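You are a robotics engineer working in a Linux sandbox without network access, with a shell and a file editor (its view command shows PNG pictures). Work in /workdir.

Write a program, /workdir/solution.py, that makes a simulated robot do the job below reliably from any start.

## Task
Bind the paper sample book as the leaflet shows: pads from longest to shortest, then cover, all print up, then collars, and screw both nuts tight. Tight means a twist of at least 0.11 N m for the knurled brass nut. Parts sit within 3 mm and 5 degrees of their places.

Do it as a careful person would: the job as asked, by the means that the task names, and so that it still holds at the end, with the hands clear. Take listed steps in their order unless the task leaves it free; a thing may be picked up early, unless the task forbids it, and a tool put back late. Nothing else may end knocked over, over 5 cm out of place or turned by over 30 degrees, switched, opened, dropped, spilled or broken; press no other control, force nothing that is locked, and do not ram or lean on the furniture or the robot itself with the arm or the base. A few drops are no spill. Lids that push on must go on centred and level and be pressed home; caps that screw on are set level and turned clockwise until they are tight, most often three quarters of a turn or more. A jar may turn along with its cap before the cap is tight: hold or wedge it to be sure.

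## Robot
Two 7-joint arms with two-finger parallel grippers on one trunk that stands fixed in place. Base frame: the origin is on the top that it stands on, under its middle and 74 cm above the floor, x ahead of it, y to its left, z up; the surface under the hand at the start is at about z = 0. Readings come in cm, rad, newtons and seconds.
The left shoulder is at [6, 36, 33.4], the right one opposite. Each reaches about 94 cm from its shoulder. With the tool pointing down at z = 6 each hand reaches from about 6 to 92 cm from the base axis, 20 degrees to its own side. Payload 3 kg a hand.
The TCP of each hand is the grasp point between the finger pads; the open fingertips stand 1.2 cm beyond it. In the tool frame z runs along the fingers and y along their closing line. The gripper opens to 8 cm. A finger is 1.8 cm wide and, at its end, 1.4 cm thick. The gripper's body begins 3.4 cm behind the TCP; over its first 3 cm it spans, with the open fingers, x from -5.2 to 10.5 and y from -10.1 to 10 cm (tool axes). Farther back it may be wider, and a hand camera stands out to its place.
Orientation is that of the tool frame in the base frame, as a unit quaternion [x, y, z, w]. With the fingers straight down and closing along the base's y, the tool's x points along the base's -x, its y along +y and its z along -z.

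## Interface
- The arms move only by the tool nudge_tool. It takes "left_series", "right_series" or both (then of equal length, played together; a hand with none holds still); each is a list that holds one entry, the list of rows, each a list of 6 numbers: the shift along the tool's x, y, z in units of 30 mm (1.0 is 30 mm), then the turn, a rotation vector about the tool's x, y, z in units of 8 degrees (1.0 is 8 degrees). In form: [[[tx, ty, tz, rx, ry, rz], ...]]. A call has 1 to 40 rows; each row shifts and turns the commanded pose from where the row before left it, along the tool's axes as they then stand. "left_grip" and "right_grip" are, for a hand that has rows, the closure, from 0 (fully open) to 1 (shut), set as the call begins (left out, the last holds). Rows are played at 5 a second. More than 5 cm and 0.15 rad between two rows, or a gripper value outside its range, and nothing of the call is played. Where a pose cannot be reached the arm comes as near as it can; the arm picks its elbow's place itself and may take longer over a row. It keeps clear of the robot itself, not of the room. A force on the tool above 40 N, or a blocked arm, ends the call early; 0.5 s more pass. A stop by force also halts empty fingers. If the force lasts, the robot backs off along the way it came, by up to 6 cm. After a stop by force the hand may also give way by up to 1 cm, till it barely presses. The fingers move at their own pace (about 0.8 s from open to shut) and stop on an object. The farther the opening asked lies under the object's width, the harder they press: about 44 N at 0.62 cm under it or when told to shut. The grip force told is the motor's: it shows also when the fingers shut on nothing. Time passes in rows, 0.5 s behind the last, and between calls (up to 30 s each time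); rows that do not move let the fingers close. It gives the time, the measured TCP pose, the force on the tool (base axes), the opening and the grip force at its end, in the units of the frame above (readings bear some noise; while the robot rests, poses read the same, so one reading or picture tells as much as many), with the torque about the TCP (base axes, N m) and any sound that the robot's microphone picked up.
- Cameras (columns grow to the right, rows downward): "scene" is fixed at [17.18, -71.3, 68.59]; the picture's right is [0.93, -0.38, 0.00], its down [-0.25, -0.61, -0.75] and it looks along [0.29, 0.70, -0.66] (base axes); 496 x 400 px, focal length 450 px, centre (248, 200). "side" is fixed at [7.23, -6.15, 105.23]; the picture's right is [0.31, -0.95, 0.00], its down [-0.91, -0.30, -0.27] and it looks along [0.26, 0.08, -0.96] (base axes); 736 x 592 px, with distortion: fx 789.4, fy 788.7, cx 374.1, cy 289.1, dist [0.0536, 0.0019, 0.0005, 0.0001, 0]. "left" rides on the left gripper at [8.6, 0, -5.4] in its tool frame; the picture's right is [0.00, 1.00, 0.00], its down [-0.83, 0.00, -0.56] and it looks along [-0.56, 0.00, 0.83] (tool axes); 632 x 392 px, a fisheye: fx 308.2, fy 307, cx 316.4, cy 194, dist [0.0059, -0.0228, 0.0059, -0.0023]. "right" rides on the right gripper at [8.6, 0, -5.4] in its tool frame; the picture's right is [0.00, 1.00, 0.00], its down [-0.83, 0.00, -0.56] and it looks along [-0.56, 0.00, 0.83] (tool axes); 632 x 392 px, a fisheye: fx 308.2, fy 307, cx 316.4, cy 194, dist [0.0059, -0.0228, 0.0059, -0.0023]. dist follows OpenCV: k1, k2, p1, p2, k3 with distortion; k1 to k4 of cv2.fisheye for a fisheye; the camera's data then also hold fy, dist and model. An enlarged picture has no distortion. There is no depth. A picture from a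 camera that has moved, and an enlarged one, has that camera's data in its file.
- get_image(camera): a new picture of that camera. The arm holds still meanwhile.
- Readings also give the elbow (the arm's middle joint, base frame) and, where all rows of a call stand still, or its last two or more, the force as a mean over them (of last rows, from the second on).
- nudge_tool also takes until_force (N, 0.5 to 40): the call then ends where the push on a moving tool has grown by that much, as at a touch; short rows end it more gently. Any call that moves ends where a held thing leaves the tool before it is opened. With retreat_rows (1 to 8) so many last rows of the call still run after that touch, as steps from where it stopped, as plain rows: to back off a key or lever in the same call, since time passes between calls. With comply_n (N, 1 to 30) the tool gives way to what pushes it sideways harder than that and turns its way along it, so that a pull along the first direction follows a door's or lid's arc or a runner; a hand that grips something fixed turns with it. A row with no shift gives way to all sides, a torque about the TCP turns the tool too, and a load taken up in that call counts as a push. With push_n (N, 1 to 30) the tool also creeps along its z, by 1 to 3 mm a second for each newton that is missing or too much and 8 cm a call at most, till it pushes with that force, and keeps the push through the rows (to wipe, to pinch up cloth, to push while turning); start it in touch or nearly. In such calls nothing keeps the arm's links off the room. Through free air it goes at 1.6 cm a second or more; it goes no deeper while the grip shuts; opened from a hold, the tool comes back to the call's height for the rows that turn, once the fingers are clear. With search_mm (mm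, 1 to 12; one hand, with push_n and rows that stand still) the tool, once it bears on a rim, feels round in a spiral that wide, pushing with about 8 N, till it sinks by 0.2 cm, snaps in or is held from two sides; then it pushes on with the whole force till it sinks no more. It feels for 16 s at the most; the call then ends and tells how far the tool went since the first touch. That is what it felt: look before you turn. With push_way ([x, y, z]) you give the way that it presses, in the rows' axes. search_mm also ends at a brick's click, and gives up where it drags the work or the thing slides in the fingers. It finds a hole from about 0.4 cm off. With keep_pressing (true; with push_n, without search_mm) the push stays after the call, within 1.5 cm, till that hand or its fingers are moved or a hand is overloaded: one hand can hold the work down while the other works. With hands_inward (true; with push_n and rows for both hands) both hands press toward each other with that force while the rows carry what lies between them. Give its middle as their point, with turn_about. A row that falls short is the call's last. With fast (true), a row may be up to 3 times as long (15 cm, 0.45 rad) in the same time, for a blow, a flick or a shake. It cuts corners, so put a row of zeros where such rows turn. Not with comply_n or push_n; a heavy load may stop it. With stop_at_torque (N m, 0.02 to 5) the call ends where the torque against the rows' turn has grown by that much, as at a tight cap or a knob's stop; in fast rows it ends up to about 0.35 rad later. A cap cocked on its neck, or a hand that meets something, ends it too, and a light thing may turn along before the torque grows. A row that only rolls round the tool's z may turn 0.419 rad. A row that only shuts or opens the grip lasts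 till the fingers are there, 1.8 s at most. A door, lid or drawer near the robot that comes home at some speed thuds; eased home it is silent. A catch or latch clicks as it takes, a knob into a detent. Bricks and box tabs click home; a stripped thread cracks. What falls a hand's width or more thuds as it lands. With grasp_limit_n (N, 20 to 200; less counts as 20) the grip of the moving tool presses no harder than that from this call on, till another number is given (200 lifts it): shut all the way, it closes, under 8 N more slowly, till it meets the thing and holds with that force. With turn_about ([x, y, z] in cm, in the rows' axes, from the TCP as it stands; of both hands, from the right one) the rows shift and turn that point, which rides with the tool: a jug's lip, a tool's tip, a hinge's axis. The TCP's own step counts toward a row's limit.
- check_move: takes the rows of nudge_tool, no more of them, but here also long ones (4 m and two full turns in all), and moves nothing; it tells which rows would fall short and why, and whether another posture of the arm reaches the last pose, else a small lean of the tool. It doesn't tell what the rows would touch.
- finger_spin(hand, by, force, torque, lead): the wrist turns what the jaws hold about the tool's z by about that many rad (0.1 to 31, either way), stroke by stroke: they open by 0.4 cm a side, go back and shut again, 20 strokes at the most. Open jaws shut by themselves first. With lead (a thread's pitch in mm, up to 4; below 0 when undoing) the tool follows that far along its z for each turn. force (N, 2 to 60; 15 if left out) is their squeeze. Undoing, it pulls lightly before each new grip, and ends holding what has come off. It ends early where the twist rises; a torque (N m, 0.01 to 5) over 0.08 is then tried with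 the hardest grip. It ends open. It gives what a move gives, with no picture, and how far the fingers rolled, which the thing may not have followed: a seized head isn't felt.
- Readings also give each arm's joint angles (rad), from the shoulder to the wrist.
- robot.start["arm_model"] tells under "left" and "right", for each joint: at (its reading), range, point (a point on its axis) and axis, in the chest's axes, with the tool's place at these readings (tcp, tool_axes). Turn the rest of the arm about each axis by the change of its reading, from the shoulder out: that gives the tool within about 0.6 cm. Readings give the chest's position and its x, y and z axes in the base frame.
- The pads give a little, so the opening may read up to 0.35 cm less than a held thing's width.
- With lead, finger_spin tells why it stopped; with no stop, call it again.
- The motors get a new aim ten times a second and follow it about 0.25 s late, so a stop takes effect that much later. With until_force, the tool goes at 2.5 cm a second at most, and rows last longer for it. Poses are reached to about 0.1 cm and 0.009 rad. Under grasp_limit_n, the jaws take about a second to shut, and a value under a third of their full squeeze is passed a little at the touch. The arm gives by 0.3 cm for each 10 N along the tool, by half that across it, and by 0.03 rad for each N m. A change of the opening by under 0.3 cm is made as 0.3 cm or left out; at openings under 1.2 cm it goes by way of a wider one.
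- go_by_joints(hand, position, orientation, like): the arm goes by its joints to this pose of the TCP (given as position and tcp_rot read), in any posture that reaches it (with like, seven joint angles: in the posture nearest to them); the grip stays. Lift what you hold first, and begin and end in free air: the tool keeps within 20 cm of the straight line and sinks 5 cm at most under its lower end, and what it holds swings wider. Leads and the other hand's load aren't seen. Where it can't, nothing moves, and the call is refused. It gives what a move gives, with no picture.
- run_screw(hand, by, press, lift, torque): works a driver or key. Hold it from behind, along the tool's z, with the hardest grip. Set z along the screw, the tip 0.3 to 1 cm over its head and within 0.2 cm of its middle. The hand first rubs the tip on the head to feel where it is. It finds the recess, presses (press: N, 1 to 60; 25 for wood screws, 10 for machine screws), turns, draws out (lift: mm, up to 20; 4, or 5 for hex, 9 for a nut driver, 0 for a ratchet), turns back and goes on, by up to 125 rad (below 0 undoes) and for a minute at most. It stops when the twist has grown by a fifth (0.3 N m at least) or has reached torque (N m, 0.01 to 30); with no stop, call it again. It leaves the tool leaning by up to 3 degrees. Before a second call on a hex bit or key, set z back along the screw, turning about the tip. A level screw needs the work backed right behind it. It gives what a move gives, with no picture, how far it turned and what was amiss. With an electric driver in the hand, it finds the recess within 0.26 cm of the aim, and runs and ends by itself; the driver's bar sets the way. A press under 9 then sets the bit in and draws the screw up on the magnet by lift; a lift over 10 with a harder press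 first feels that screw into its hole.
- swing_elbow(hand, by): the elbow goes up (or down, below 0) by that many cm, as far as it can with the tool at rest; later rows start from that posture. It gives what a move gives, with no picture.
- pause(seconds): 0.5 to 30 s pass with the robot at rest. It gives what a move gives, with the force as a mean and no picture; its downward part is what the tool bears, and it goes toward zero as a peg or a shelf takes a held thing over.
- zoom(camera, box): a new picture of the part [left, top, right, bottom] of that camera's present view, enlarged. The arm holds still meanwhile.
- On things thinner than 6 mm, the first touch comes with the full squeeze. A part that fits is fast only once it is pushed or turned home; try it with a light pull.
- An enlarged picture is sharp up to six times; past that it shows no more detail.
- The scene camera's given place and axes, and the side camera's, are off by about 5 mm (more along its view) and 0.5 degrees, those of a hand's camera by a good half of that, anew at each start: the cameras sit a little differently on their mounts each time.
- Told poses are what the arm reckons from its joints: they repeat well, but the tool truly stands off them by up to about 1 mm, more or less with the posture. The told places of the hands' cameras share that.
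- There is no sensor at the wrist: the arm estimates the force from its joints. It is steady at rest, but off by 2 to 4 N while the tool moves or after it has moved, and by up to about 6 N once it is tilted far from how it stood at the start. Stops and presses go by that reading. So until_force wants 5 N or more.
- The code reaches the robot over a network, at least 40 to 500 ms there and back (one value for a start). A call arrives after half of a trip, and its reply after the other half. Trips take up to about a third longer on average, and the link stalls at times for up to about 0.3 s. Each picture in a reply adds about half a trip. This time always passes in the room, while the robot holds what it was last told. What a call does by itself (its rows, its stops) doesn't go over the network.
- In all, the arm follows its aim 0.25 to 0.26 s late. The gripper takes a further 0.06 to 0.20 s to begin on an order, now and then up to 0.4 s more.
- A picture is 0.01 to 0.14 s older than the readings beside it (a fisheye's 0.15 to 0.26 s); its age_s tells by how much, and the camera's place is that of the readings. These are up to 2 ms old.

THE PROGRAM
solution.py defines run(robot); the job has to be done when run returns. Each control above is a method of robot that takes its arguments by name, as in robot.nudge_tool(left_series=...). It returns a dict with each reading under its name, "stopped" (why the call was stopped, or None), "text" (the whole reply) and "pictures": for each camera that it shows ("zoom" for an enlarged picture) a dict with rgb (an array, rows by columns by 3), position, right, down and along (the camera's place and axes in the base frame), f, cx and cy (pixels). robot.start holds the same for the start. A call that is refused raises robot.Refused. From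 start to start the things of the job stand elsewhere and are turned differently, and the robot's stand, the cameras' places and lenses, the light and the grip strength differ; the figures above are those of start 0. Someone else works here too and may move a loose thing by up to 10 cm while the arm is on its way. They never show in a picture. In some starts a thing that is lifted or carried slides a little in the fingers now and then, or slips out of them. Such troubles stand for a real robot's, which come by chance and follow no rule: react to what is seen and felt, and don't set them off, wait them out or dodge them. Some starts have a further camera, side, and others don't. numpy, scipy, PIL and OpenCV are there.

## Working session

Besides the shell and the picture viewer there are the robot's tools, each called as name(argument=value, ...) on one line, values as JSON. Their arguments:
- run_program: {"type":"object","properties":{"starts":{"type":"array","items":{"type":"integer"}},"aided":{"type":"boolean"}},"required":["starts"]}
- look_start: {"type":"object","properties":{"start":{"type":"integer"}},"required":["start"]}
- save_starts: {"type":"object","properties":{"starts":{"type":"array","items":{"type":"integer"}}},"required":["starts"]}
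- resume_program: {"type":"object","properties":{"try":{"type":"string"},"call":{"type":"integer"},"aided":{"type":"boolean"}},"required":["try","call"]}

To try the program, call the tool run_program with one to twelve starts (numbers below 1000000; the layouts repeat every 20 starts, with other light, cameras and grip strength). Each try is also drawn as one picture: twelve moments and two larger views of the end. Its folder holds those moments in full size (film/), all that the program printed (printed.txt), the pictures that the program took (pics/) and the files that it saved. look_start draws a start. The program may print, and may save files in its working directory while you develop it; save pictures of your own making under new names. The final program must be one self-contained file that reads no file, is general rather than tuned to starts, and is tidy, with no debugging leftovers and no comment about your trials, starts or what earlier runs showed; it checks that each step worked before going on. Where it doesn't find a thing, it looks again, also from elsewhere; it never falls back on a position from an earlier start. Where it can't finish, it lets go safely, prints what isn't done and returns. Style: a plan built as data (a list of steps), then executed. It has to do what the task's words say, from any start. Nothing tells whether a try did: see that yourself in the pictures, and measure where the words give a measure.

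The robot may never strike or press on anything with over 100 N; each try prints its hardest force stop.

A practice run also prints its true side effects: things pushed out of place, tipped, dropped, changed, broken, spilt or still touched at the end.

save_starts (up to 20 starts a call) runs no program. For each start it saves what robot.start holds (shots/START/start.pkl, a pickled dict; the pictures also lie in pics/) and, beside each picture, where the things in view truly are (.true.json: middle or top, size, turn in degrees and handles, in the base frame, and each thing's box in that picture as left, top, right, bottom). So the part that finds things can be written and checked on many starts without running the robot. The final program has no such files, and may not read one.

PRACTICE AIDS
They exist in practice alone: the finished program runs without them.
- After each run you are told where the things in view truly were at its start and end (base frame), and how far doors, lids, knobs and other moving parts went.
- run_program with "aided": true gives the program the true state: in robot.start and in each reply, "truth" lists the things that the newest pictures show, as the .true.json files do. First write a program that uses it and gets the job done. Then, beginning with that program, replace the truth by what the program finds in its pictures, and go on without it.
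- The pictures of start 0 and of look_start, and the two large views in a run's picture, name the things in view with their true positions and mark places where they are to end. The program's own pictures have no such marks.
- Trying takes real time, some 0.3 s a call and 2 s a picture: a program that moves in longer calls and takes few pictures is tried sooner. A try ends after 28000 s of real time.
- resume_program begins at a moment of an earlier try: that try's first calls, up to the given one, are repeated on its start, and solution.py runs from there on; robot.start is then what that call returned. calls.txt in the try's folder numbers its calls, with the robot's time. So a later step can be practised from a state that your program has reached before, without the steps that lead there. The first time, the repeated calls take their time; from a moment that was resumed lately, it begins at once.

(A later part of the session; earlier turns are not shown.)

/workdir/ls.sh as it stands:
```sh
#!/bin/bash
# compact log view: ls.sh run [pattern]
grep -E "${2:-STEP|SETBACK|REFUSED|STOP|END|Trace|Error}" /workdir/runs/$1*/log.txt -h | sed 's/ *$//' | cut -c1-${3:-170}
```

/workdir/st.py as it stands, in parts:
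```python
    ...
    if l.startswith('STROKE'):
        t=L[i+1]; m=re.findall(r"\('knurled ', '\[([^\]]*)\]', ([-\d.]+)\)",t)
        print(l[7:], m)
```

```bash
cd /workdir && for s in 42 50 52 54 57 58 63; do echo "-- $s"; awk '/STEP 14/{f=1} f' runs/035_start$s/log.txt | grep -E "STEP|TWIST|GAP|SETBACK" | sed -E 's/== STEP ([0-9]+).*clock ([0-9]+) real ([0-9]+)/\n[\1 t\2 r\3]/; s/  TWIST //; s/  (GAP [01] [-0-9.]+).*/\1/' | tr '\n' ' ' | sed 's/  */ /g'; echo; done; for s in 42 50 52 54 57 58 63; do echo "-- $s"; ./ls.sh 035_start$s "SETBACK|STOP|REFUSED" 150; done
```

```text
-- 42
 [14 t876 r1042] GAP 0 0.40 GAP 0 -0.05 [15 t1042 r1441] GAP 1 0.38 GAP 1 -0.02 [16 t1176 r1717] 0.03 0.01 0.07 0.02 0.02 0.02 0.08 0.09 0.06 -0.01 0.18 0.26 [17 t1263 r2221] -0.02 0.00 -0.02 -0.01 0.04 -0.01 0.08 0.06 0.04 0.07 0.04 0.03 0.26 0.12 0.11 0.14 0.23 0.23 [18 t1376 r2841] 
-- 50
 [14 t792 r1031] GAP 0 0.42 GAP 0 -0.02 [15 t941 r1434] GAP 1 0.42 GAP 1 -0.04 [16 t1068 r1744] 0.14 0.08 0.06 0.15 0.18 0.13 [17 t1113 r1968] 0.10 0.03 0.04 -0.03 -0.04 0.15 0.28 0.20 0.10 [18 t1172 r2291] 
-- 52
 [14 t866 r1104] GAP 0 0.42 GAP 0 -0.07 [15 t1078 r1730] GAP 1 0.43 GAP 1 -0.06 [16 t1271 r2407] 0.02 0.05 0.00 0.14 0.11 0.10 0.13 0.19 0.02 [17 t1326 r2691] 0.08 0.07 0.11 0.18 0.18 0.18 [18 t1369 r2914] 
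-- 54
 [14 t693 r906] GAP 0 0.52 GAP 0 0.02 [15 t861 r1411] GAP 1 0.51 GAP 1 0.02 [16 t1008 r1848] 0.13 0.01 0.13 0.06 0.00 0.22 0.03 -0.05 0.31 [17 t1067 r2163] 0.22 0.17 0.05 [18 t1097 r2300] 
-- 57
 [14 t798 r1029] GAP 0 0.40 GAP 0 -0.11 [15 t944 r1380] GAP 1 0.40 GAP 1 -0.09 [16 t1070 r1701] 0.09 0.12 0.16 0.10 0.03 0.00 0.16 0.18 0.15 [17 t1134 r2091] 0.00 0.01 0.00 0.03 0.17 0.13 0.09 0.07 -0.05 0.20 0.10 0.03 [18 t1207 r2476] 
-- 58
 [14 t678 r960] GAP 0 0.41 GAP 0 -0.08 [15 t807 r1310] GAP 1 0.41 GAP 1 -0.09 [16 t928 r1599] 0.08 0.15 0.08 0.14 0.16 0.08 [17 t968 r1809] 0.02 0.02 0.08 0.16 0.10 0.13 0.19 0.14 0.07 [18 t1023 r2094] 
-- 63
 [14 t703 r926] GAP 0 0.42 GAP 0 -0.08 [15 t842 r1369] GAP 1 0.41 GAP 1 -0.08 [16 t964 r1720] 0.04 0.12 0.29 0.24 0.22 0.16 [17 t1006 r1923] 0.09 0.06 0.06 0.18 0.19 0.24 [18 t1050 r2142] 
-- 42
  #487 l feel<enter<add_nut t825.2 r957 [27.68 11.05 8.76] y41 p-1 o1.67/26 F[0 -2 0] M[0.30 0.05 -0.04] STOP stopped in row 12 (left hand): the force
  #488 l feel<enter<add_nut t826.7 r966 [27.70 11.06 8.76] y41 p-1 o1.67/26 F[1 2 -1] M[0.04 0.04 -0.04] STOP stopped in row 2 (left hand): the force 
  #524 l feel<enter<add_nut t869.5 r1023 [31.34 11.14 8.71] y41 p-0 o1.70/32 F[0 1 1] M[0.02 0.01 0.09] STOP stopped in row 12 (left hand): the force 
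-- 50
  #468 l feel<enter<add_nut t671.6 r867 [27.94 10.85 8.75] y39 p-0 o1.71/31 F[2 1 1] M[0.11 0.01 0.04] STOP stopped in row 12 (left hand): the force o
  #469 l feel<enter<add_nut t672.8 r875 [27.92 10.84 8.75] y39 p-0 o1.71/32 F[0 0 2] M[0.08 0.06 0.10] STOP stopped in row 3 (left hand): the force on
  #570 l feel<enter<add_nut t787.1 r1014 [31.58 10.76 8.67] y39 p-0 o1.71/31 F[0 1 2] M[0.25 -0.15 0.04] STOP stopped in row 12 (left hand): the force
  #571 l feel<enter<add_nut t788.4 r1021 [31.54 10.79 8.67] y39 p0 o1.71/31 F[1 -0 -1] M[0.24 -0.13 0.04] STOP stopped in row 2 (left hand): the force
-- 52
  #565 l feel<enter<add_nut t743.2 r956 [27.83 10.93 8.73] y39 p0 o1.68/22 F[2 2 1] M[-0.26 0.27 0.43] STOP stopped in row 12 (left hand): the force o
  #566 l feel<enter<add_nut t744.5 r962 [27.84 10.93 8.73] y39 p0 o1.68/22 F[-1 0 2] M[-0.25 0.18 0.32] STOP stopped in row 3 (left hand): the force o
  #670 l feel<enter<add_nut t861.6 r1090 [31.41 10.80 8.75] y39 p0 o1.70/22 F[0 1 1] M[-0.44 -0.05 0.30] STOP stopped in row 12 (left hand): the force
  #671 l feel<enter<add_nut t862.9 r1096 [31.44 10.80 8.75] y39 p0 o1.70/22 F[0 2 1] M[-0.49 0.01 0.15] STOP stopped in row 3 (left hand): the force o
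-- 54
  #351 l feel<enter<slide_on t524.3 r629 [27.70 10.81 8.87] y-39 p0 o1.37/30 F[1 -1 -2] M[0.05 0.04 -0.07] STOP stopped in row 8 (left hand): the forc
  #465 l feel<enter<add_nut t652.8 r830 [27.77 11.14 8.73] y39 p-0 o1.69/31 F[-3 0 2] M[0.19 -0.11 -0.10] STOP stopped in row 11 (left hand): the forc
  #466 l feel<enter<add_nut t654.0 r837 [27.77 11.14 8.73] y39 p-1 o1.69/32 F[-1 -0 -1] M[0.01 -0.05 -0.07] STOP stopped in row 3 (left hand): the for
  #503 l feel<enter<add_nut t688.2 r887 [31.38 11.24 9.32] y39 p-1 o1.69/31 F[2 -0 1] M[0.03 0.14 0.01] STOP stopped in row 11 (left hand): the force 
  #504 l feel<enter<add_nut t689.6 r896 [31.38 11.24 9.32] y39 p-1 o1.69/31 F[3 0 1] M[0.05 0.11 0.00] STOP stopped in row 3 (left hand): the force on
-- 57
  #411 l feel<enter<slide_on t636.4 r775 [27.67 10.54 8.84] y-40 p-1 o1.32/29 F[0 0 2] M[0.10 -0.03 0.12] STOP stopped in row 8 (left hand): the force
  #412 l feel<enter<slide_on t637.6 r780 [27.68 10.54 8.81] y-40 p-1 o1.32/30 F[1 1 0] M[0.05 0.01 0.07] STOP stopped in row 3 (left hand): the force 
  #422 l feel<enter<slide_on t647.6 r794 [27.64 10.54 8.83] y-39 p-3 o1.32/30 F[-0 0 1] M[-0.11 0.00 0.22] STOP stopped in row 8 (left hand): the forc
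  #509 l feel<enter<add_nut t753.5 r949 [27.53 10.58 9.12] y41 p-0 o1.68/30 F[-0 0 2] M[-0.01 -0.18 0.15] STOP stopped in row 8 (left hand): the force
  #510 l feel<enter<add_nut t755.8 r959 [27.46 10.60 8.67] y40 p-1 o1.68/30 F[-1 1 2] M[-0.06 -0.16 0.15] STOP stopped in row 8 (left hand): the force
  #511 l feel<enter<add_nut t757.2 r967 [27.50 10.61 8.65] y40 p-1 o1.65/30 F[-0 0 -2] M[-0.06 -0.27 0.09] STOP stopped in row 3 (left hand): the forc
  #547 l feel<enter<add_nut t793.5 r1016 [31.10 10.63 8.79] y39 p-1 o1.72/30 F[-1 -0 2] M[0.10 -0.16 0.25] STOP stopped in row 12 (left hand): the for
-- 58
  #440 l feel<enter<slide_on t523.9 r711 [27.59 6.07 8.94] y-40 p-0 o1.39/28 F[-1 0 0] M[0.02 -0.11 -0.13] STOP stopped in row 8 (left hand): the forc
  #441 l feel<enter<slide_on t525.0 r712 [27.59 6.07 8.91] y-40 p-0 o1.39/28 F[-1 0 0] M[0.07 -0.06 -0.10] STOP stopped in row 2 (left hand): the forc
  #567 l feel<enter<add_nut t643.2 r900 [27.67 6.08 9.18] y40 p-0 o1.68/28 F[0 1 0] M[-0.06 0.10 -0.02] STOP stopped in row 12 (left hand): the force 
  #568 l feel<enter<add_nut t644.3 r907 [27.67 6.08 9.18] y39 p-0 o1.68/27 F[-0 0 1] M[0.00 0.05 -0.10] STOP stopped in row 3 (left hand): the force o
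-- 63
  #362 l feel<enter<slide_on t515.6 r636 [27.67 10.84 8.95] y-39 p-1 o1.39/29 F[0 -1 4] M[-0.04 0.08 0.03] STOP stopped in row 8 (left hand): the forc
  #363 l feel<enter<slide_on t516.9 r637 [27.69 10.82 8.93] y-39 p-1 o1.39/29 F[-0 -1 4] M[0.00 0.04 0.06] STOP stopped in row 3 (left hand): the forc
  #500 l feel<enter<add_nut t664.7 r845 [27.68 10.92 9.18] y40 p-1 o1.67/32 F[-1 -0 3] M[-0.09 0.16 -0.01] STOP stopped in row 7 (left hand): the forc
  #501 l feel<enter<add_nut t666.8 r856 [27.62 10.90 8.74] y40 p-1 o1.67/32 F[-1 2 1] M[-0.16 0.07 0.04] STOP stopped in row 8 (left hand): the force 
  #502 l feel<enter<add_nut t668.1 r863 [27.62 10.90 8.74] y40 p-1 o1.67/32 F[1 1 -1] M[-0.17 0.08 0.06] STOP stopped in row 3 (left hand): the force 
  #537 l feel<enter<add_nut t698.7 r911 [31.30 10.95 8.53] y40 p-0 o1.67/26 F[-1 1 2] M[-0.07 0.03 0.10] STOP stopped in row 12 (left hand): the force
  #538 l feel<enter<add_nut t699.9 r918 [31.29 10.94 8.53] y40 p-1 o1.67/26 F[0 1 2] M[0.00 -0.02 0.08] STOP stopped in row 2 (left hand): the force o
```

```bash
cd /workdir && awk '/STEP 16/{f=1} f' runs/035_start58/log.txt | cut -c1-150 | head -90
```

```text
== STEP 16 tighten the first nut calls 756 clock 928 real 1599
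  #758 l travel<hover_over_nut<tighten_nut t929.2 r1599 [27.63 6.15 11.68] y48 p0 o2.32/0 F[-0 0 2] M[0.02 -0.08 -0.09]    [0.57 -0.05 0.38 2.83 0.06 
  #759 r close<tighten_nut t933.3 r1614 [29.27 -11.45 2.01] y89 p-25 o5.57/17 F[-0 -1 -1] M[0.12 0.08 0.02]    
  #761 l travel<hover_over_nut<reach_for_nut t934.3 r1620 [27.65 6.16 11.66] y48 p0 o2.32/0 F[-0 0 2] M[0.03 -0.08 -0.08]    [0.57 -0.05 0.38 2.83 0.0
  fit181 match_posts<locate_posts<reach_for_nut s0.82 [29.56 6.08 7.50] y88.8 T0.0 0.1s 
  #763 l settle<reach_for_nut<tighten_nut t935.5 r1627 [27.68 6.13 10.35] y48 p0 o2.32/0 F[-0 0 1] M[-0.07 -0.09 -0.14]    
  #764 l settle<reach_for_nut<tighten_nut t936.4 r1632 [27.67 6.13 10.36] y48 p0 o2.32/0 F[-0 0 1] M[-0.06 -0.08 -0.12]    
  #765 l settle<reach_for_nut<tighten_nut t937.3 r1637 [27.74 6.08 10.35] y48 p0 o2.32/0 F[-1 0 0] M[-0.15 -0.21 -0.15]    
  #766 l feel<reach_for_nut<tighten_nut t939.7 r1650 [27.76 6.05 8.17] y48 p0 o2.32/0 F[1 0 0] M[0.13 0.06 0.02]    
  #767 l roll<tighten_nut t941.6 r1663 [27.75 6.11 8.16] y-34 p0 o1.71/28 F[-0 -0 0] M[0.20 0.05 0.05]    
  #768 l open<tighten_nut t942.6 r1668 [27.75 6.11 8.16] y-34 p0 o2.29/0 F[0 -1 0] M[0.21 -0.05 -0.02]    
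  #769 l roll<try_twist<tighten_nut t943.9 r1676 [27.76 6.11 8.16] y-39 p1 o1.71/28 F[2 1 1] M[-0.02 0.22 0.05]    
  #770 l open<try_twist<tighten_nut t945.0 r1682 [27.76 6.11 8.15] y-40 p1 o2.29/0 F[1 1 1] M[-0.02 0.15 -0.03]    
  TWIST 0.08
  #771 l roll<try_twist<tighten_nut t946.2 r1690 [27.76 6.12 8.15] y-45 p1 o1.71/28 F[-0 -0 2] M[0.17 0.05 0.26]    
  #772 l open<try_twist<tighten_nut t947.3 r1696 [27.76 6.12 8.15] y-45 p1 o2.29/0 F[0 0 1] M[0.04 0.08 0.11]    
  TWIST 0.15
  #773 l roll<try_twist<tighten_nut t948.5 r1704 [27.76 6.12 8.15] y-51 p-0 o1.71/28 F[-0 -0 1] M[0.26 -0.12 0.22]    
  #774 l open<try_twist<tighten_nut t949.9 r1713 [27.77 6.12 8.14] y-51 p1 o2.32/0 F[-1 -0 1] M[0.19 -0.08 0.14]    
  TWIST 0.08
  #775 l roll<tighten_nut t951.7 r1723 [27.81 6.07 8.23] y49 p0 o2.32/0 F[1 -0 0] M[0.00 0.13 -0.08]    
  #776 l roll<tighten_nut t953.6 r1735 [27.79 6.12 8.10] y-33 p0 o1.68/28 F[0 1 0] M[-0.10 -0.02 -0.07]    
  #777 l open<tighten_nut t954.5 r1739 [27.78 6.10 8.22] y-33 p0 o2.26/0 F[1 1 0] M[-0.06 0.20 0.00]    
  #778 l roll<try_twist<tighten_nut t955.7 r1746 [27.78 6.08 8.22] y-39 p0 o1.65/28 F[0 -0 0] M[0.06 0.08 0.07]    
  #779 l open<try_twist<tighten_nut t956.6 r1751 [27.78 6.08 8.22] y-40 p0 o2.26/0 F[0 0 0] M[0.06 0.09 -0.07]    
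  TWIST 0.14
  #780 l roll<try_twist<tighten_nut t957.8 r1758 [27.80 6.08 8.22] y-45 p0 o1.68/28 F[1 -1 1] M[0.11 0.12 0.22]    
  #781 l open<try_twist<tighten_nut t959.2 r1766 [27.80 6.08 8.21] y-46 p0 o2.26/0 F[1 -0 1] M[0.12 0.13 0.06]    
  TWIST 0.16
  #782 l roll<try_twist<tighten_nut t960.4 r1773 [27.79 6.08 8.21] y-52 p0 o1.71/28 F[0 1 1] M[0.03 0.00 0.01]    
  #783 l open<try_twist<tighten_nut t961.3 r1778 [27.80 6.09 8.21] y-52 p0 o2.29/0 F[0 1 0] M[0.01 0.00 -0.07]    
  TWIST 0.08
  #784 l roll<tighten_nut t963.1 r1787 [27.76 6.11 8.14] y49 p-0 o2.29/0 F[0 0 0] M[0.09 0.11 -0.13]    
  #785 l roll<tighten_nut t964.8 r1798 [27.73 6.14 8.14] y-34 p0 o1.74/28 F[2 2 1] M[-0.12 0.12 -0.04]    
  #786 l open<tighten_nut t966.1 r1805 [27.72 6.13 8.14] y-34 p0 o2.32/0 F[0 1 1] M[-0.17 0.12 -0.07]    
  #787 r open<tighten_nut t967.1 r1807 [29.25 -11.45 2.01] y89 p-25 o7.97/0 F[-1 -1 -1] M[0.07 0.05 0.00]    
  #788 l leave_nut<tighten_nut t968.2 r1808 [27.80 6.04 11.73] y-34 p0 o2.32/0 F[1 -1 0] M[0.18 0.14 -0.14]    
== STEP 17 tighten the second nut calls 788 clock 968 real 1809
  #790 l travel<hover_over_nut<tighten_nut t971.4 r1810 [31.22 6.00 11.65] y49 p0 o2.32/0 F[0 1 1] M[-0.21 0.06 -0.07]    [0.33 0.01 0.54 2.75 0.01 0.
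  #791 r close<tighten_nut t973.5 r1816 [29.26 -11.46 2.04] y89 p-25 o5.57/17 F[-1 -0 -1] M[0.11 0.09 -0.18]    
  #793 l travel<hover_over_nut<reach_for_nut t974.5 r1821 [31.21 6.01 11.64] y48 p0 o2.32/0 F[0 1 1] M[-0.22 0.04 -0.06]    [0.33 0.01 0.54 2.75 0.01 
  fit182 match_posts<locate_posts<reach_for_nut s0.84 [29.54 6.12 7.50] y88.2 T0.0 0.1s 
  #795 l settle<reach_for_nut<tighten_nut t975.5 r1828 [31.21 6.06 10.33] y48 p0 o2.32/0 F[0 0 0] M[0.05 -0.15 0.18]    
  #796 l settle<reach_for_nut<tighten_nut t976.5 r1833 [31.33 5.99 10.38] y48 p0 o2.32/0 F[0 -0 0] M[0.02 -0.15 0.10]    
  #797 l settle<reach_for_nut<tighten_nut t977.4 r1838 [31.28 6.09 10.36] y48 p0 o2.32/0 F[1 -0 1] M[0.00 -0.04 0.13]    
  #798 l settle<reach_for_nut<tighten_nut t978.4 r1843 [31.29 6.08 10.35] y48 p0 o2.32/0 F[1 -0 1] M[0.02 -0.03 0.13]    
  #799 l settle<reach_for_nut<tighten_nut t979.3 r1849 [31.39 6.03 10.35] y48 p0 o2.32/0 F[1 0 1] M[-0.04 0.09 0.03]    
  #800 l settle<reach_for_nut<tighten_nut t980.3 r1853 [31.39 6.03 10.36] y48 p0 o2.32/0 F[1 0 1] M[-0.03 0.08 0.02]    
  #801 l settle<reach_for_nut<tighten_nut t981.2 r1858 [31.39 6.03 10.35] y48 p0 o2.32/0 F[1 0 1] M[-0.03 0.10 0.02]    
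  #802 l feel<reach_for_nut<tighten_nut t983.5 r1871 [31.33 6.10 8.16] y48 p0 o2.32/0 F[0 0 0] M[0.20 0.09 -0.07]    
  #803 l roll<tighten_nut t985.3 r1882 [31.34 6.07 8.16] y-34 p0 o1.65/28 F[0 1 0] M[-0.15 -0.02 -0.16]    
  #804 l open<tighten_nut t986.2 r1887 [31.33 6.07 8.15] y-34 p0 o2.26/0 F[0 1 -0] M[-0.13 0.03 -0.18]    
  #805 l roll<try_twist<tighten_nut t987.6 r1895 [31.34 6.07 8.15] y-40 p0 o1.65/28 F[0 -0 3] M[0.02 0.16 0.03]    
  #806 l open<try_twist<tighten_nut t988.5 r1901 [31.33 6.07 8.14] y-40 p0 o2.26/0 F[1 -1 2] M[0.04 0.16 0.01]    
  TWIST 0.02
  #807 l roll<try_twist<tighten_nut t989.9 r1910 [31.33 6.08 8.14] y-46 p0 o1.65/28 F[1 1 1] M[0.00 0.05 0.05]    
  #808 l open<try_twist<tighten_nut t990.8 r1916 [31.33 6.07 8.13] y-46 p0 o2.26/0 F[1 1 1] M[-0.01 0.07 0.03]    
  TWIST 0.02
  #809 l roll<try_twist<tighten_nut t991.9 r1924 [31.33 6.08 8.13] y-52 p0 o1.65/28 F[-1 -1 2] M[0.21 0.01 0.07]    
  #810 l open<try_twist<tighten_nut t992.9 r1930 [31.33 6.08 8.13] y-52 p0 o2.26/0 F[-1 -0 1] M[0.20 -0.04 -0.01]    
  TWIST 0.08
  #811 l roll<tighten_nut t994.7 r1942 [31.31 6.05 8.22] y48 p0 o2.26/0 F[-0 0 0] M[-0.03 -0.03 -0.13]    
  #812 l roll<tighten_nut t996.6 r1954 [31.31 6.11 8.15] y-34 p0 o1.71/28 F[0 -0 0] M[-0.04 -0.07 0.01]    
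  #813 l open<tighten_nut t997.6 r1960 [31.35 6.11 8.20] y-34 p0 o2.29/0 F[-0 0 0] M[-0.01 -0.07 -0.17]    
  #814 l roll<try_twist<tighten_nut t998.9 r1967 [31.34 6.12 8.20] y-40 p0 o1.71/28 F[-0 0 1] M[-0.01 -0.17 -0.04]    
  #815 l open<try_twist<tighten_nut t999.9 r1972 [31.33 6.12 8.19] y-40 p0 o2.29/0 F[-0 0 1] M[-0.02 -0.16 -0.20]    
  TWIST 0.16
  #816 l roll<try_twist<tighten_nut t1001.0 r1979 [31.33 6.13 8.19] y-46 p0 o1.71/28 F[0 -1 -0] M[0.05 -0.02 -0.04]    
  #817 l open<try_twist<tighten_nut t1001.9 r1984 [31.34 6.13 8.19] y-46 p0 o2.32/0 F[0 -1 -0] M[0.02 -0.02 -0.14]    
  TWIST 0.10
  #818 l roll<try_twist<tighten_nut t1003.1 r1990 [31.33 6.14 8.19] y-52 p0 o1.71/28 F[1 0 0] M[0.00 0.07 -0.14]    
  #819 l open<try_twist<tighten_nut t1004.2 r1996 [31.34 6.10 8.18] y-52 p0 o2.32/0 F[0 0 0] M[-0.01 0.11 -0.27]    
  TWIST 0.13
  #820 l roll<tighten_nut t1006.0 r2005 [31.31 6.08 8.20] y48 p0 o2.32/0 F[1 -0 0] M[-0.01 0.11 -0.12]    
  #821 l roll<tighten_nut t1007.7 r2015 [31.31 6.13 8.19] y-34 p0 o1.68/28 F[-0 1 0] M[-0.17 0.03 -0.01]    
  #822 l open<tighten_nut t1008.7 r2020 [31.31 6.13 8.18] y-34 p0 o2.26/0 F[-0 0 -1] M[-0.16 0.02 -0.16]    
  #823 l roll<try_twist<tighten_nut t1010.0 r2029 [31.33 6.12 8.18] y-40 p0 o1.68/28 F[2 2 0] M[0.02 0.07 0.15]    
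  #824 l open<try_twist<tighten_nut t1011.5 r2037 [31.35 6.10 8.18] y-40 p1 o2.29/0 F[1 0 0] M[0.01 0.15 -0.04]    
  TWIST 0.19
  #825 l roll<try_twist<tighten_nut t1012.6 r2043 [31.35 6.11 8.17] y-46 p0 o1.71/28 F[-1 0 0] M[-0.05 -0.06 0.17]    
  #826 l open<try_twist<tighten_nut t1014.0 r2051 [31.35 6.11 8.17] y-46 p0 o2.32/0 F[-1 0 0] M[-0.02 -0.05 0.03]    
  TWIST 0.14
  #827 l roll<try_twist<tighten_nut t1015.2 r2057 [31.35 6.12 8.17] y-52 p0 o1.71/28 F[1 1 2] M[-0.14 0.12 -0.06]    
  #828 l open<try_twist<tighten_nut t1016.6 r2065 [31.35 6.12 8.16] y-52 p0 o2.32/0 F[1 1 1] M[-0.12 0.15 -0.13]    
  TWIST 0.07
  #829 l roll<tighten_nut t1018.4 r2075 [31.34 6.13 8.17] y48 p0 o2.32/0 F[0 -0 1] M[-0.04 0.04 -0.19]    
  #830 l roll<tighten_nut t1020.1 r2085 [31.31 6.12 8.19] y-35 p0 o1.68/28 F[1 2 -0] M[0.00 0.02 -0.06]    
  #831 l open<tighten_nut t1021.0 r2090 [31.32 6.12 8.17] y-34 p1 o2.26/0 F[1 -1 0] M[-0.04 0.04 -0.04]    
  #832 r open<tighten_nut t1022.0 r2092 [29.24 -11.44 2.03] y89 p-25 o7.97/0 F[-2 -0 -1] M[-0.05 -0.03 -0.13]    
  #833 l leave_nut<tighten_nut t1023.1 r2093 [31.33 6.09 11.71] y-34 p1 o2.26/0 F[-0 -1 1] M[0.05 -0.03 -0.30]    
```

```bash
cd /workdir && ls -lt exp | head -20; ls runs | head -60 | tr '\n' ' '; echo; for f in $(ls -t exp/*.py | head -3); do echo "#### $f"; cat $f; done
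```

```text
total 20
-rw-r--r-- 1 agent agent 1367 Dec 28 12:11 e5.py
-rw-r--r-- 1 agent agent 2444 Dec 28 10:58 e4.py
-rw-r--r-- 1 agent agent 1966 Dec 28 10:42 e3.py
-rw-r--r-- 1 agent agent 2164 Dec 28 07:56 e2.py
-rw-r--r-- 1 agent agent 1812 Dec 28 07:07 e1.py
002_start0 003_start19 003_start6 004_start0 005_start22 005_start23 005_start30 005_start32 005_start34 005_start37 005_start38 005_start39 006_start0 007_start0 008_start0 009_start0 010_start0 011_start0 012_start0 013_start0 014_start0 015_start0 016_start0 017_start0 018_start0 019_start0 020_start0 021_start0 022_start0 023_start0 024_start0 025_start0 026_start0 027_start0 028_start0 029_start0 030_start0 031_start0 032_start41 032_start42 032_start43 032_start44 032_start45 032_start46 032_start50 032_start52 032_start54 032_start57 032_start58 032_start59 033_start41 033_start42 033_start43 033_start44 033_start45 033_start46 033_start50 033_start52 033_start54 033_start57 
#### exp/e5.py

def _pack(v): return dict(rgb=cv2.imencode('.jpg', v.rgb, [1, 97])[1], free=cv2.imencode('.png', v.free)[1], p=v.camera.p, R=v.camera.R, focal=v.focal, centre=v.centre, dist=v.dist)
def _collect(self, parts, near, stretches):
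    D = dict(overview=_pack(self.overview), things=[(t.name, _plain(t.pose)) for t in self.things], book=_plain(self.book), tiles=[], close=[], truth=self.left.link.robot.start['truth'])
    mid = self.cover_board.pose.p * (1, 1, 0) + 0.7 * Z
    for y, spots in ((-9, ((1, 0, 16), (-5, 0, 9))), (9, ((-5, 0, 9), (1, 0, 16)))):
        for spot in spots:
            middle = mid + y * Y
            self.stand_over(self.left, middle, spot, 0)
            for tile in (middle - 4.5 * Y, middle + 4.5 * Y):
                D['tiles'].append((tile, spot, _pack(self.left.look(tile + box_corners((8.5, 5.5, 0))))))
    for t in D['truth']:
        if 'nut' in t['name'] or 'collar' in t['name']:
            near = np.array(t['centre']); vs = []
            try:
                for spot in ((-2, -2, 7), (1, 4, 6)):
                    self.stand_over(self.left, near, spot, 0)
                    vs.append(_pack(self.left.look(near + box_corners((1.5, 1.5, 1)))))
            except Setback: pass
            D['close'].append((t, vs))
    D['truth_end'] = _S['truth']
    pickle.dump(D, open('small.pkl', 'wb'))
Bench.sweep_for = _collect
#### exp/e4.py

def _mz(h): return h.read('moment')[2]
def _truth(tag):
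    _log('   TRUTH', tag, [(t['name'][:8], _f(t['centre']), t['yaw']) for t in _S['truth'] if 'nut' in t['name'] or 'back' in t['name']])
def _experiment(b):
    L, Rh = b.left, b.right
    b.stand_over(L, b.book.p, (2, 0, 4), 0)
    b.locate_posts(L)
    tool = Pose(b.book @ (-17.6, 0, 0), pointing_down(b.book.yaw, -25)).at_height(MAT_TOP + 0.25 + finger_drop(-25))
    b.travel(Rh, tool.shifted(5 * Z), opening=8)
    Rh.settle(tool.shifted(1.6 * Z), tolerance=0.1)
    _log('short', Rh.feel(Rh.aim.shifted(-1.6 * Z)))
    Rh.close(20); Rh.open(6.0)
    for n in (0, 1):
        nut = b.nuts[n]; z = 7.8
        b.locate_posts(L)
        def at(yaw, z):
            R = pointing_down(b.book.yaw - 90 + yaw)
            return Pose(nut.pose.at_height(z).p - pointing_down(b.book.yaw - 90) @ (0.07, 0, 0.85), R)
        def see(*a):
            L.look(nut.pose.p + box_corners((1.5, 1.5, 1))); _log('STROKE', *a); _truth('')
        L.move(at(50, z).shifted(2.5 * Z), opening=2.3)
        L.settle(at(50, z))
        off = L.aim.p - at(50, z).p
        for k in range(23 if n == 0 else 27):
            p = at(0, z).p + off
            L.play([Pose(p, at(y, z).R) for y in np.linspace(50, -50, 6)], opening=1.5, grasp_limit_n=200)
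            m2 = _mz(L); z -= 0.08 * 100 / 360
            if k >= 20:
                L.open(2.3); m3 = _mz(L); see(k, 'Mz %.2f %.2f z %.2f' % (m2, m3, z))
            L.play([Pose(p, at(y, z).R) for y in np.linspace(-50, 50, 6)] + [at(50, z).shifted(off)], opening=2.3)
        if n == 0:
            for j in range(3):
                L.link.call('finger_spin', hand='left', by=1.5, force=15, torque=0.14, lead=0.8)
                L.aim = L.pose; see('spin', j)
                L.move(at(50, z).shifted(off), opening=2.3)
        for j in range(2 if n == 0 else 4):
            L.move(L.aim, opening=0.0, grasp_limit_n=200 if n == 0 else (28, 35, 44, 200)[j]); m0 = _mz(L); p = L.aim.p; ms = []
            for y in range(44, 13, -6) if n == 0 else (35, 20):
                L.play([Pose(p, at(y + 3, z).R), Pose(p, at(y, z).R)]); ms.append(_mz(L))
            L.open(2.3); m3 = _mz(L)
            see('hard', j, 'm0 %.2f' % m0, _f(ms), 'opened %.2f' % m3)
            L.move(at(50, z).shifted(off))
        L.move(L.aim.shifted(2.5 * Z)); nut.seat = nut.seat.at_height(7.28 - 7.5); b.set_book(b.book)
        b.stand_over(L, b.book.p, (2, 0, 4), 0)
#### exp/e3.py

def _mz(h): return h.read('moment')[2]
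def _truth(tag):
    _log('   TRUTH', tag, [(t['name'][:8], _f(t['centre']), t['yaw']) for t in _S['truth'] if 'nut' in t['name'] or 'back' in t['name']])
def _experiment(b):
    L, Rh = b.left, b.right
    b.stand_over(L, b.book.p, (2, 0, 4), 0)
    b.locate_posts(L)
    nut = b.nuts[0]
    z = 7.8
    def at(yaw, z):
        R = pointing_down(b.book.yaw - 90 + yaw)
        return Pose(nut.pose.at_height(z).p - R @ (0.1, 0, 0.85), R)
    L.move(at(50, z).shifted(2.5 * Z), opening=2.3)
    L.settle(at(50, z))
    off = L.aim.p - at(50, z).p
    def stroke(k, z):
        L.play([at(y, z - 0.08 * (50 - y) / 360).shifted(off) for y in np.linspace(50, -50, 13)], opening=1.5, grasp_limit_n=200)
        m2 = _mz(L); z -= 0.08 * 100 / 360
        L.play([at(y, z).shifted(off) for y in np.linspace(-50, 50, 13)], opening=2.3)
        if k % 3 == 2:
            L.look(nut.pose.p + box_corners((1.5, 1.5, 1)))
            _log('STROKE', k, 'Mz %.2f z %.2f' % (m2, z)); _truth('')
        return z
    def quick(k, z):
        p = at(0, z).p + off
        L.play([Pose(p, at(y, z).R) for y in np.linspace(50, -50, 6)], opening=1.5)
        m2 = _mz(L); z -= 0.08 * 100 / 360
        L.play([Pose(p, at(-50, z).R)] + [Pose(p, at(y, z).R) for y in np.linspace(-50, 50, 6)[1:]], opening=2.3)
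        L.play([Pose(at(0, z).p + off, at(50, z).R)])
        if k % 3 == 2:
            L.look(nut.pose.p + box_corners((1.5, 1.5, 1)))
            _log('STROKE', k, 'Mz %.2f z %.2f' % (m2, z)); _truth('')
        return z
    for k in range(3): z = stroke(k, z)
    for k in range(3, 6): z = quick(k, z)
    tool = Pose(b.book @ (-17.6, 0, 0), pointing_down(b.book.yaw, -25)).at_height(MAT_TOP + 0.25 + finger_drop(-25))
    b.travel(Rh, tool.shifted(5 * Z), opening=8)
    Rh.settle(tool.shifted(1.6 * Z), tolerance=0.1)
    _log('short', Rh.feel(Rh.aim.shifted(-1.6 * Z)))
    Rh.open(6.4)
    for k in range(6, 9): z = quick(k, z)
```

```bash
cd /workdir && for r in 029 030 031; do echo "#### $r"; grep -hE "STROKE|TRUTH|finger_spin|spin|TWIST|GAP|SETBACK|STEP" runs/${r}_start0/log.txt | sed -E "s/\('back boa', '[^']*', ([-0-9.]+)\)/B\1/; s/'knurled ', //g" | cut -c1-260 | tail -75; done
```

```text
#### 029
STROKE 2 Mz 0.08 z 7.73
   TRUTH  [B-91.0, ('[27.90 11.40 7.70]', -3.0), ('[31.50 11.30 7.80]', 61.0)]
STROKE 5 Mz 0.01 z 7.67
   TRUTH  [B-91.0, ('[28.00 11.30 7.60]', 63.0), ('[31.60 11.20 7.80]', 61.0)]
STROKE 8 Mz 0.13 z 7.60
   TRUTH  [B-91.0, ('[28.00 11.40 7.60]', 127.0), ('[31.60 11.30 7.80]', 61.0)]
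#### 030
STROKE 20 Mz -0.10 -0.05 z 7.33
   TRUTH  [B-93.0, ('[28.10 11.40 7.30]', 19.0), ('[31.70 11.30 7.80]', 60.0)]
STROKE 21 Mz 0.08 0.02 z 7.31
   TRUTH  [B-92.0, ('[28.10 11.40 7.30]', -73.0), ('[31.70 11.30 7.80]', 60.0)]
STROKE 22 Mz -0.07 -0.09 z 7.29
   TRUTH  [B-93.0, ('[28.10 11.40 7.30]', -121.0), ('[31.70 11.20 7.80]', 60.0)]
STROKE spin 0
   TRUTH  [B-93.0, ('[28.10 11.40 7.30]', -123.0), ('[31.70 11.30 7.80]', 60.0)]
STROKE spin 1
   TRUTH  [B-92.0, ('[28.00 11.50 7.30]', -125.0), ('[31.60 11.30 7.80]', 60.0)]
STROKE spin 2
   TRUTH  [B-92.0, ('[28.10 11.50 7.30]', -127.0), ('[31.60 11.30 7.80]', 60.0)]
STROKE hard 0 m0 0.14 [0.36 0.12 0.19 0.13 0.17 0.35] opened 0.05
   TRUTH  [B-93.0, ('[28.10 11.50 7.30]', -162.0), ('[31.70 11.30 7.80]', 60.0)]
STROKE hard 1 m0 0.12 [0.36 0.18 0.07 0.01 -0.02 0.15] opened -0.05
   TRUTH  [B-93.0, ('[28.20 11.50 7.30]', -167.0), ('[31.70 11.40 7.80]', 60.0)]
STROKE 20 Mz -0.02 -0.01 z 7.33
   TRUTH  [B-92.0, ('[28.10 11.60 7.30]', -166.0), ('[31.70 11.40 7.30]', 142.0)]
STROKE 21 Mz -0.10 -0.07 z 7.31
   TRUTH  [B-92.0, ('[28.20 11.60 7.30]', -167.0), ('[31.80 11.40 7.30]', 55.0)]
STROKE 22 Mz 0.08 0.05 z 7.29
   TRUTH  [B-93.0, ('[28.20 11.60 7.30]', -167.0), ('[31.80 11.40 7.30]', -15.0)]
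STROKE 23 Mz -0.04 -0.01 z 7.27
   TRUTH  [B-94.0, ('[28.40 11.40 7.30]', -167.0), ('[32.00 11.20 7.30]', -26.0)]
STROKE 24 Mz -0.02 -0.07 z 7.24
   TRUTH  [B-93.0, ('[28.30 11.50 7.30]', -167.0), ('[31.80 11.30 7.30]', -43.0)]
STROKE 25 Mz -0.03 -0.03 z 7.22
   TRUTH  [B-93.0, ('[28.20 11.60 7.30]', -167.0), ('[31.80 11.40 7.30]', -44.0)]
STROKE 26 Mz -0.07 -0.10 z 7.20
   TRUTH  [B-93.0, ('[28.20 11.60 7.30]', -167.0), ('[31.80 11.40 7.30]', -44.0)]
STROKE hard 0 m0 -0.10 [-0.14 0.19] opened 0.06
   TRUTH  [B-93.0, ('[28.20 11.60 7.30]', -167.0), ('[31.80 11.40 7.30]', -45.0)]
STROKE hard 1 m0 0.01 [-0.05 0.19] opened 0.00
   TRUTH  [B-93.0, ('[28.20 11.60 7.30]', -167.0), ('[31.80 11.40 7.30]', -48.0)]
STROKE hard 2 m0 0.07 [0.00 0.15] opened 0.01
   TRUTH  [B-93.0, ('[28.20 11.60 7.30]', -167.0), ('[31.80 11.40 7.30]', -52.0)]
STROKE hard 3 m0 -0.09 [0.21 -0.15] opened -0.12
   TRUTH  [B-93.0, ('[28.20 11.60 7.30]', -167.0), ('[31.80 11.40 7.30]', -63.0)]
#### 031
== STEP 14 run the first nut down calls 666 clock 765 real 0
  GAP 0 0.42 [('[29.60 2.50 3.90]', -91.0), ('[28.00 11.30 7.80]', -69.0), ('[31.60 11.30 7.80]', 61.0)]
  GAP 0 0.01 [('[29.50 2.50 3.90]', -92.0), ('[28.00 11.40 7.30]', -157.0), ('[31.60 11.30 7.80]', 61.0)]
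== STEP 15 run the second nut down calls 743 clock 890 real 321
  GAP 1 0.41 [('[29.50 2.50 3.90]', -92.0), ('[28.00 11.40 7.30]', -157.0), ('[31.60 11.30 7.80]', 61.0)]
  GAP 1 0.00 [('[29.70 2.50 3.90]', -91.0), ('[28.10 11.40 7.30]', -157.0), ('[31.70 11.30 7.40]', 79.0)]
== STEP 16 tighten the first nut calls 804 clock 994 real 633
  GAP 0 -0.00 [('[29.60 2.50 3.90]', -92.0), ('[28.10 11.40 7.30]', -157.0), ('[31.70 11.30 7.40]', 79.0)]
  TWIST -0.01
  TWIST -0.04
  TWIST -0.09
  TWIST 0.06
  TWIST 0.06
  TWIST -0.01
  TWIST 0.05
  TWIST 0.06
  TWIST 0.07
  TWIST 0.06
  TWIST 0.17
  TWIST 0.10
  TWIST 0.31
  TWIST 0.16
  TWIST 0.20
== STEP 17 tighten the second nut calls 865 clock 1077 real 1431
  GAP 1 0.04 [('[29.60 2.50 3.90]', -92.0), ('[28.10 11.40 7.20]', 114.0), ('[31.70 11.30 7.40]', 79.0)]
  TWIST -0.01
  TWIST -0.01
  TWIST -0.02
  TWIST 0.01
  TWIST 0.04
  TWIST 0.02
  TWIST -0.02
  TWIST 0.02
  TWIST 0.01
  TWIST -0.02
  TWIST -0.02
  TWIST -0.02
  TWIST 0.03
  TWIST 0.08
  TWIST 0.04
  TWIST 0.06
  TWIST 0.16
  TWIST 0.23
== STEP 18 go over the first nut again calls 936 clock 1164 real 2076
  GAP 0 -0.12 [('[29.60 2.50 3.90]', -92.0), ('[28.10 11.40 7.20]', 115.0), ('[31.70 11.20 7.20]', -151.0)]
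  TWIST 0.24
  TWIST 0.32
  TWIST 0.05
== STEP 19 go over the second nut again calls 962 clock 1193 real 2269
  GAP 1 -0.20 [('[29.70 2.50 3.90]', -92.0), ('[28.20 11.40 7.20]', 114.0), ('[31.80 11.20 7.20]', -151.0)]
```

```bash
cd /workdir && grep -hE -B1 "STROKE spin" runs/030_start0/log.txt | cut -c1-700; grep -l finger_spin runs/*/calls.txt; grep -hE " \| " runs/02[6-8]_start0/log.txt | cut -c1-600 | head -20
```

```text
  #739 l  t918.3 r588 [28.08 11.35 8.09] y19 p0 o2.77/0 F[-0 2 -0] M[-0.03 -0.05 0.03] STOP the twist at the wrist rose to the torque asked for  fingers rolled: 0.384 | strokes: 2 | stopped: the twist at the wrist rose to the torque asked for 
STROKE spin 0
--
  #742 l  t934.2 r660 [28.15 11.39 8.09] y-19 p-0 o2.77/0 F[1 1 -1] M[-0.19 0.02 -0.05] STOP the twist at the wrist rose to the torque asked for  fingers rolled: 1.065 | strokes: 3 | stopped: the twist at the wrist rose to the torque asked for 
STROKE spin 1
--
  #745 l  t953.4 r754 [28.06 11.41 8.12] y-47 p0 o2.81/0 F[-1 2 -1] M[-0.09 -0.14 0.02]   fingers rolled: 1.501 | strokes: 3 
STROKE spin 2
runs/019_start0/calls.txt
runs/020_start0/calls.txt
runs/021_start0/calls.txt
runs/030_start0/calls.txt
  #683 l  t787 [28.09 11.33 8.68] y8 p0 o1.68/21 F[-0 1 0] M[-0.05 0.00 0.04]   left hand out of reach, approached as far as the arm can: row 4 (row 4: the arm would meet the other arm; short by 0.0 cm and 0.175 rad) | left joints allow a turn about the tool's z of: [0.0, -1.047] 
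  #691 l  t796 [28.05 11.35 8.57] y32 p-0 o1.68/16 F[-1 3 0] M[-0.33 -0.03 0.06] STOP stopped in row 3 (left hand): the torque grew by the amount asked; the commanded pose is n  left joints allow a turn about the tool's z of: [0.349, -0.524] | stopped in row 3 (left hand): the torque grew by the amount asked; the commanded pose is now the measured one 
  #698 l  t804 [28.08 11.34 8.64] y8 p-0 o1.76/17 F[2 2 1] M[-0.19 0.05 -0.03]   left hand out of reach, approached as far as the arm can: row 4 (row 4: the arm would meet the other arm; short by 0.0 cm and 0.175 rad) | left joints allow a turn about the tool's z of: [0.0, -1.047] 
  #705 l  t813 [28.02 11.30 8.52] y7 p0 o1.76/17 F[-1 1 0] M[-0.07 0.09 0.01]   left hand out of reach, approached as far as the arm can: row 4 (row 4: the arm would meet the other arm; short by 0.0 cm and 0.157 rad) | left joints allow a turn about the tool's z of: [0.0, -1.047] 
  #712 l  t821 [28.10 11.31 8.63] y7 p0 o1.72/22 F[0 3 -1] M[-0.22 -0.11 -0.06]   left hand out of reach, approached as far as the arm can: row 4 (row 4: the arm would meet the other arm; short by 0.0 cm and 0.175 rad) | left joints allow a turn about the tool's z of: [0.0, -1.047] 
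  #725 l  t835 [28.05 11.32 8.55] y8 p-0 o1.72/16 F[-0 2 -0] M[-0.13 0.03 0.01]   left hand out of reach, approached as far as the arm can: row 4 (row 4: the arm would meet the other arm; short by 0.0 cm and 0.175 rad) | left joints allow a turn about the tool's z of: [0.0, -1.047] 
  #732 l  t844 [28.10 11.33 8.54] y8 p0 o1.72/16 F[1 1 -0] M[-0.11 -0.03 -0.08]   left hand out of reach, approached as far as the arm can: row 4 (row 4: the arm would meet the other arm; short by 0.0 cm and 0.157 rad) | left joints allow a turn about the tool's z of: [0.0, -1.047] 
  #741 l  t854 [28.07 11.32 8.53] y7 p-0 o1.72/17 F[1 -0 -1] M[0.00 0.02 0.01]   left hand out of reach, approached as far as the arm can: row 4 (row 4: the arm would meet the other arm; short by 0.0 cm and 0.157 rad) | left joints allow a turn about the tool's z of: [0.0, -1.047] 
  #754 l  t870 [28.06 11.30 8.60] y7 p0 o1.72/17 F[2 2 -1] M[0.00 0.14 0.01]   left hand out of reach, approached as far as the arm can: row 4 (row 4: the arm would meet the other arm; short by 0.0 cm and 0.157 rad) | left joints allow a turn about the tool's z of: [0.0, -1.047] 
  #761 l  t878 [28.10 11.34 8.55] y7 p-0 o1.68/18 F[-0 2 0] M[-0.11 -0.05 -0.01]   left hand out of reach, approached as far as the arm can: row 4 (row 4: the arm would meet the other arm; short by 0.0 cm and 0.157 rad) | left joints allow a turn about the tool's z of: [0.0, -1.047] 
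  #768 l  t887 [28.05 11.33 8.49] y7 p-0 o1.68/17 F[-1 1 -0] M[-0.16 -0.04 -0.04]   left hand out of reach, approached as far as the arm can: row 4 (row 4: the arm would meet the other arm; short by 0.0 cm and 0.157 rad) | left joints allow a turn about the tool's z of: [0.0, -1.047] 
  #775 l  t895 [28.07 11.34 8.48] y7 p0 o1.68/17 F[1 2 -1] M[-0.08 -0.04 -0.02]   left hand out of reach, approached as far as the arm can: row 4 (row 4: the arm would meet the other arm; short by 0.0 cm and 0.157 rad) | left joints allow a turn about the tool's z of: [0.0, -1.047] 
  #783 l  t904 [28.08 11.36 8.55] y8 p-0 o1.68/22 F[3 -1 -1] M[-0.02 0.07 0.04]   left hand out of reach, approached as far as the arm can: row 4 (row 4: the arm would meet the other arm; short by 0.0 cm and 0.175 rad) | left joints allow a turn about the tool's z of: [0.0, -1.047] 
  #791 l  t913 [28.07 11.34 8.46] y7 p0 o1.68/21 F[2 1 -1] M[-0.04 0.07 0.06]   left hand out of reach, approached as far as the arm can: row 4 (row 4: the arm would meet the other arm; short by 0.0 cm and 0.14 rad) | left joints allow a turn about the tool's z of: [0.0, -1.047] 
  #798 l  t921 [28.08 11.33 8.53] y7 p0 o1.68/21 F[-1 2 -0] M[-0.13 -0.20 0.00]   left hand out of reach, approached as far as the arm can: row 4 (row 4: the arm would meet the other arm; short by 0.0 cm and 0.157 rad) | left joints allow a turn about the tool's z of: [0.0, -1.047] 
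  #806 l  t931 [28.06 11.33 8.44] y7 p-0 o1.68/21 F[0 2 -1] M[-0.34 -0.02 -0.06]   left hand out of reach, approached as far as the arm can: row 4 (row 4: the arm would meet the other arm; short by 0.0 cm and 0.157 rad) | left joints allow a turn about the tool's z of: [0.0, -1.047] 
  #814 l  t940 [28.09 11.32 8.44] y7 p0 o1.68/21 F[-1 0 -2] M[0.01 -0.18 -0.09]   left hand out of reach, approached as far as the arm can: row 4 (row 4: the arm would meet the other arm; short by 0.0 cm and 0.157 rad) | left joints allow a turn about the tool's z of: [0.0, -1.047] 
  #822 l  t949 [28.03 11.33 8.49] y7 p0 o1.68/22 F[-2 2 0] M[-0.23 -0.07 0.00]   left hand out of reach, approached as far as the arm can: row 4 (row 4: the arm would meet the other arm; short by 0.0 cm and 0.175 rad) | left joints allow a turn about the tool's z of: [0.0, -1.047] 
  #835 l  t964 [28.13 11.36 8.48] y7 p0 o1.68/21 F[-2 -0 1] M[-0.15 -0.05 -0.04]   left hand out of reach, approached as far as the arm can: row 4 (row 4: the arm would meet the other arm; short by 0.0 cm and 0.157 rad) | left joints allow a turn about the tool's z of: [0.0, -1.047] 
  #844 l  t975 [28.07 11.32 8.50] y8 p-0 o1.68/22 F[0 2 -2] M[-0.12 -0.08 0.01]   left hand out of reach, approached as far as the arm can: row 4 (row 4: the arm would meet the other arm; short by 0.0 cm and 0.157 rad) | left joints allow a turn about the tool's z of: [0.0, -1.047] 
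```

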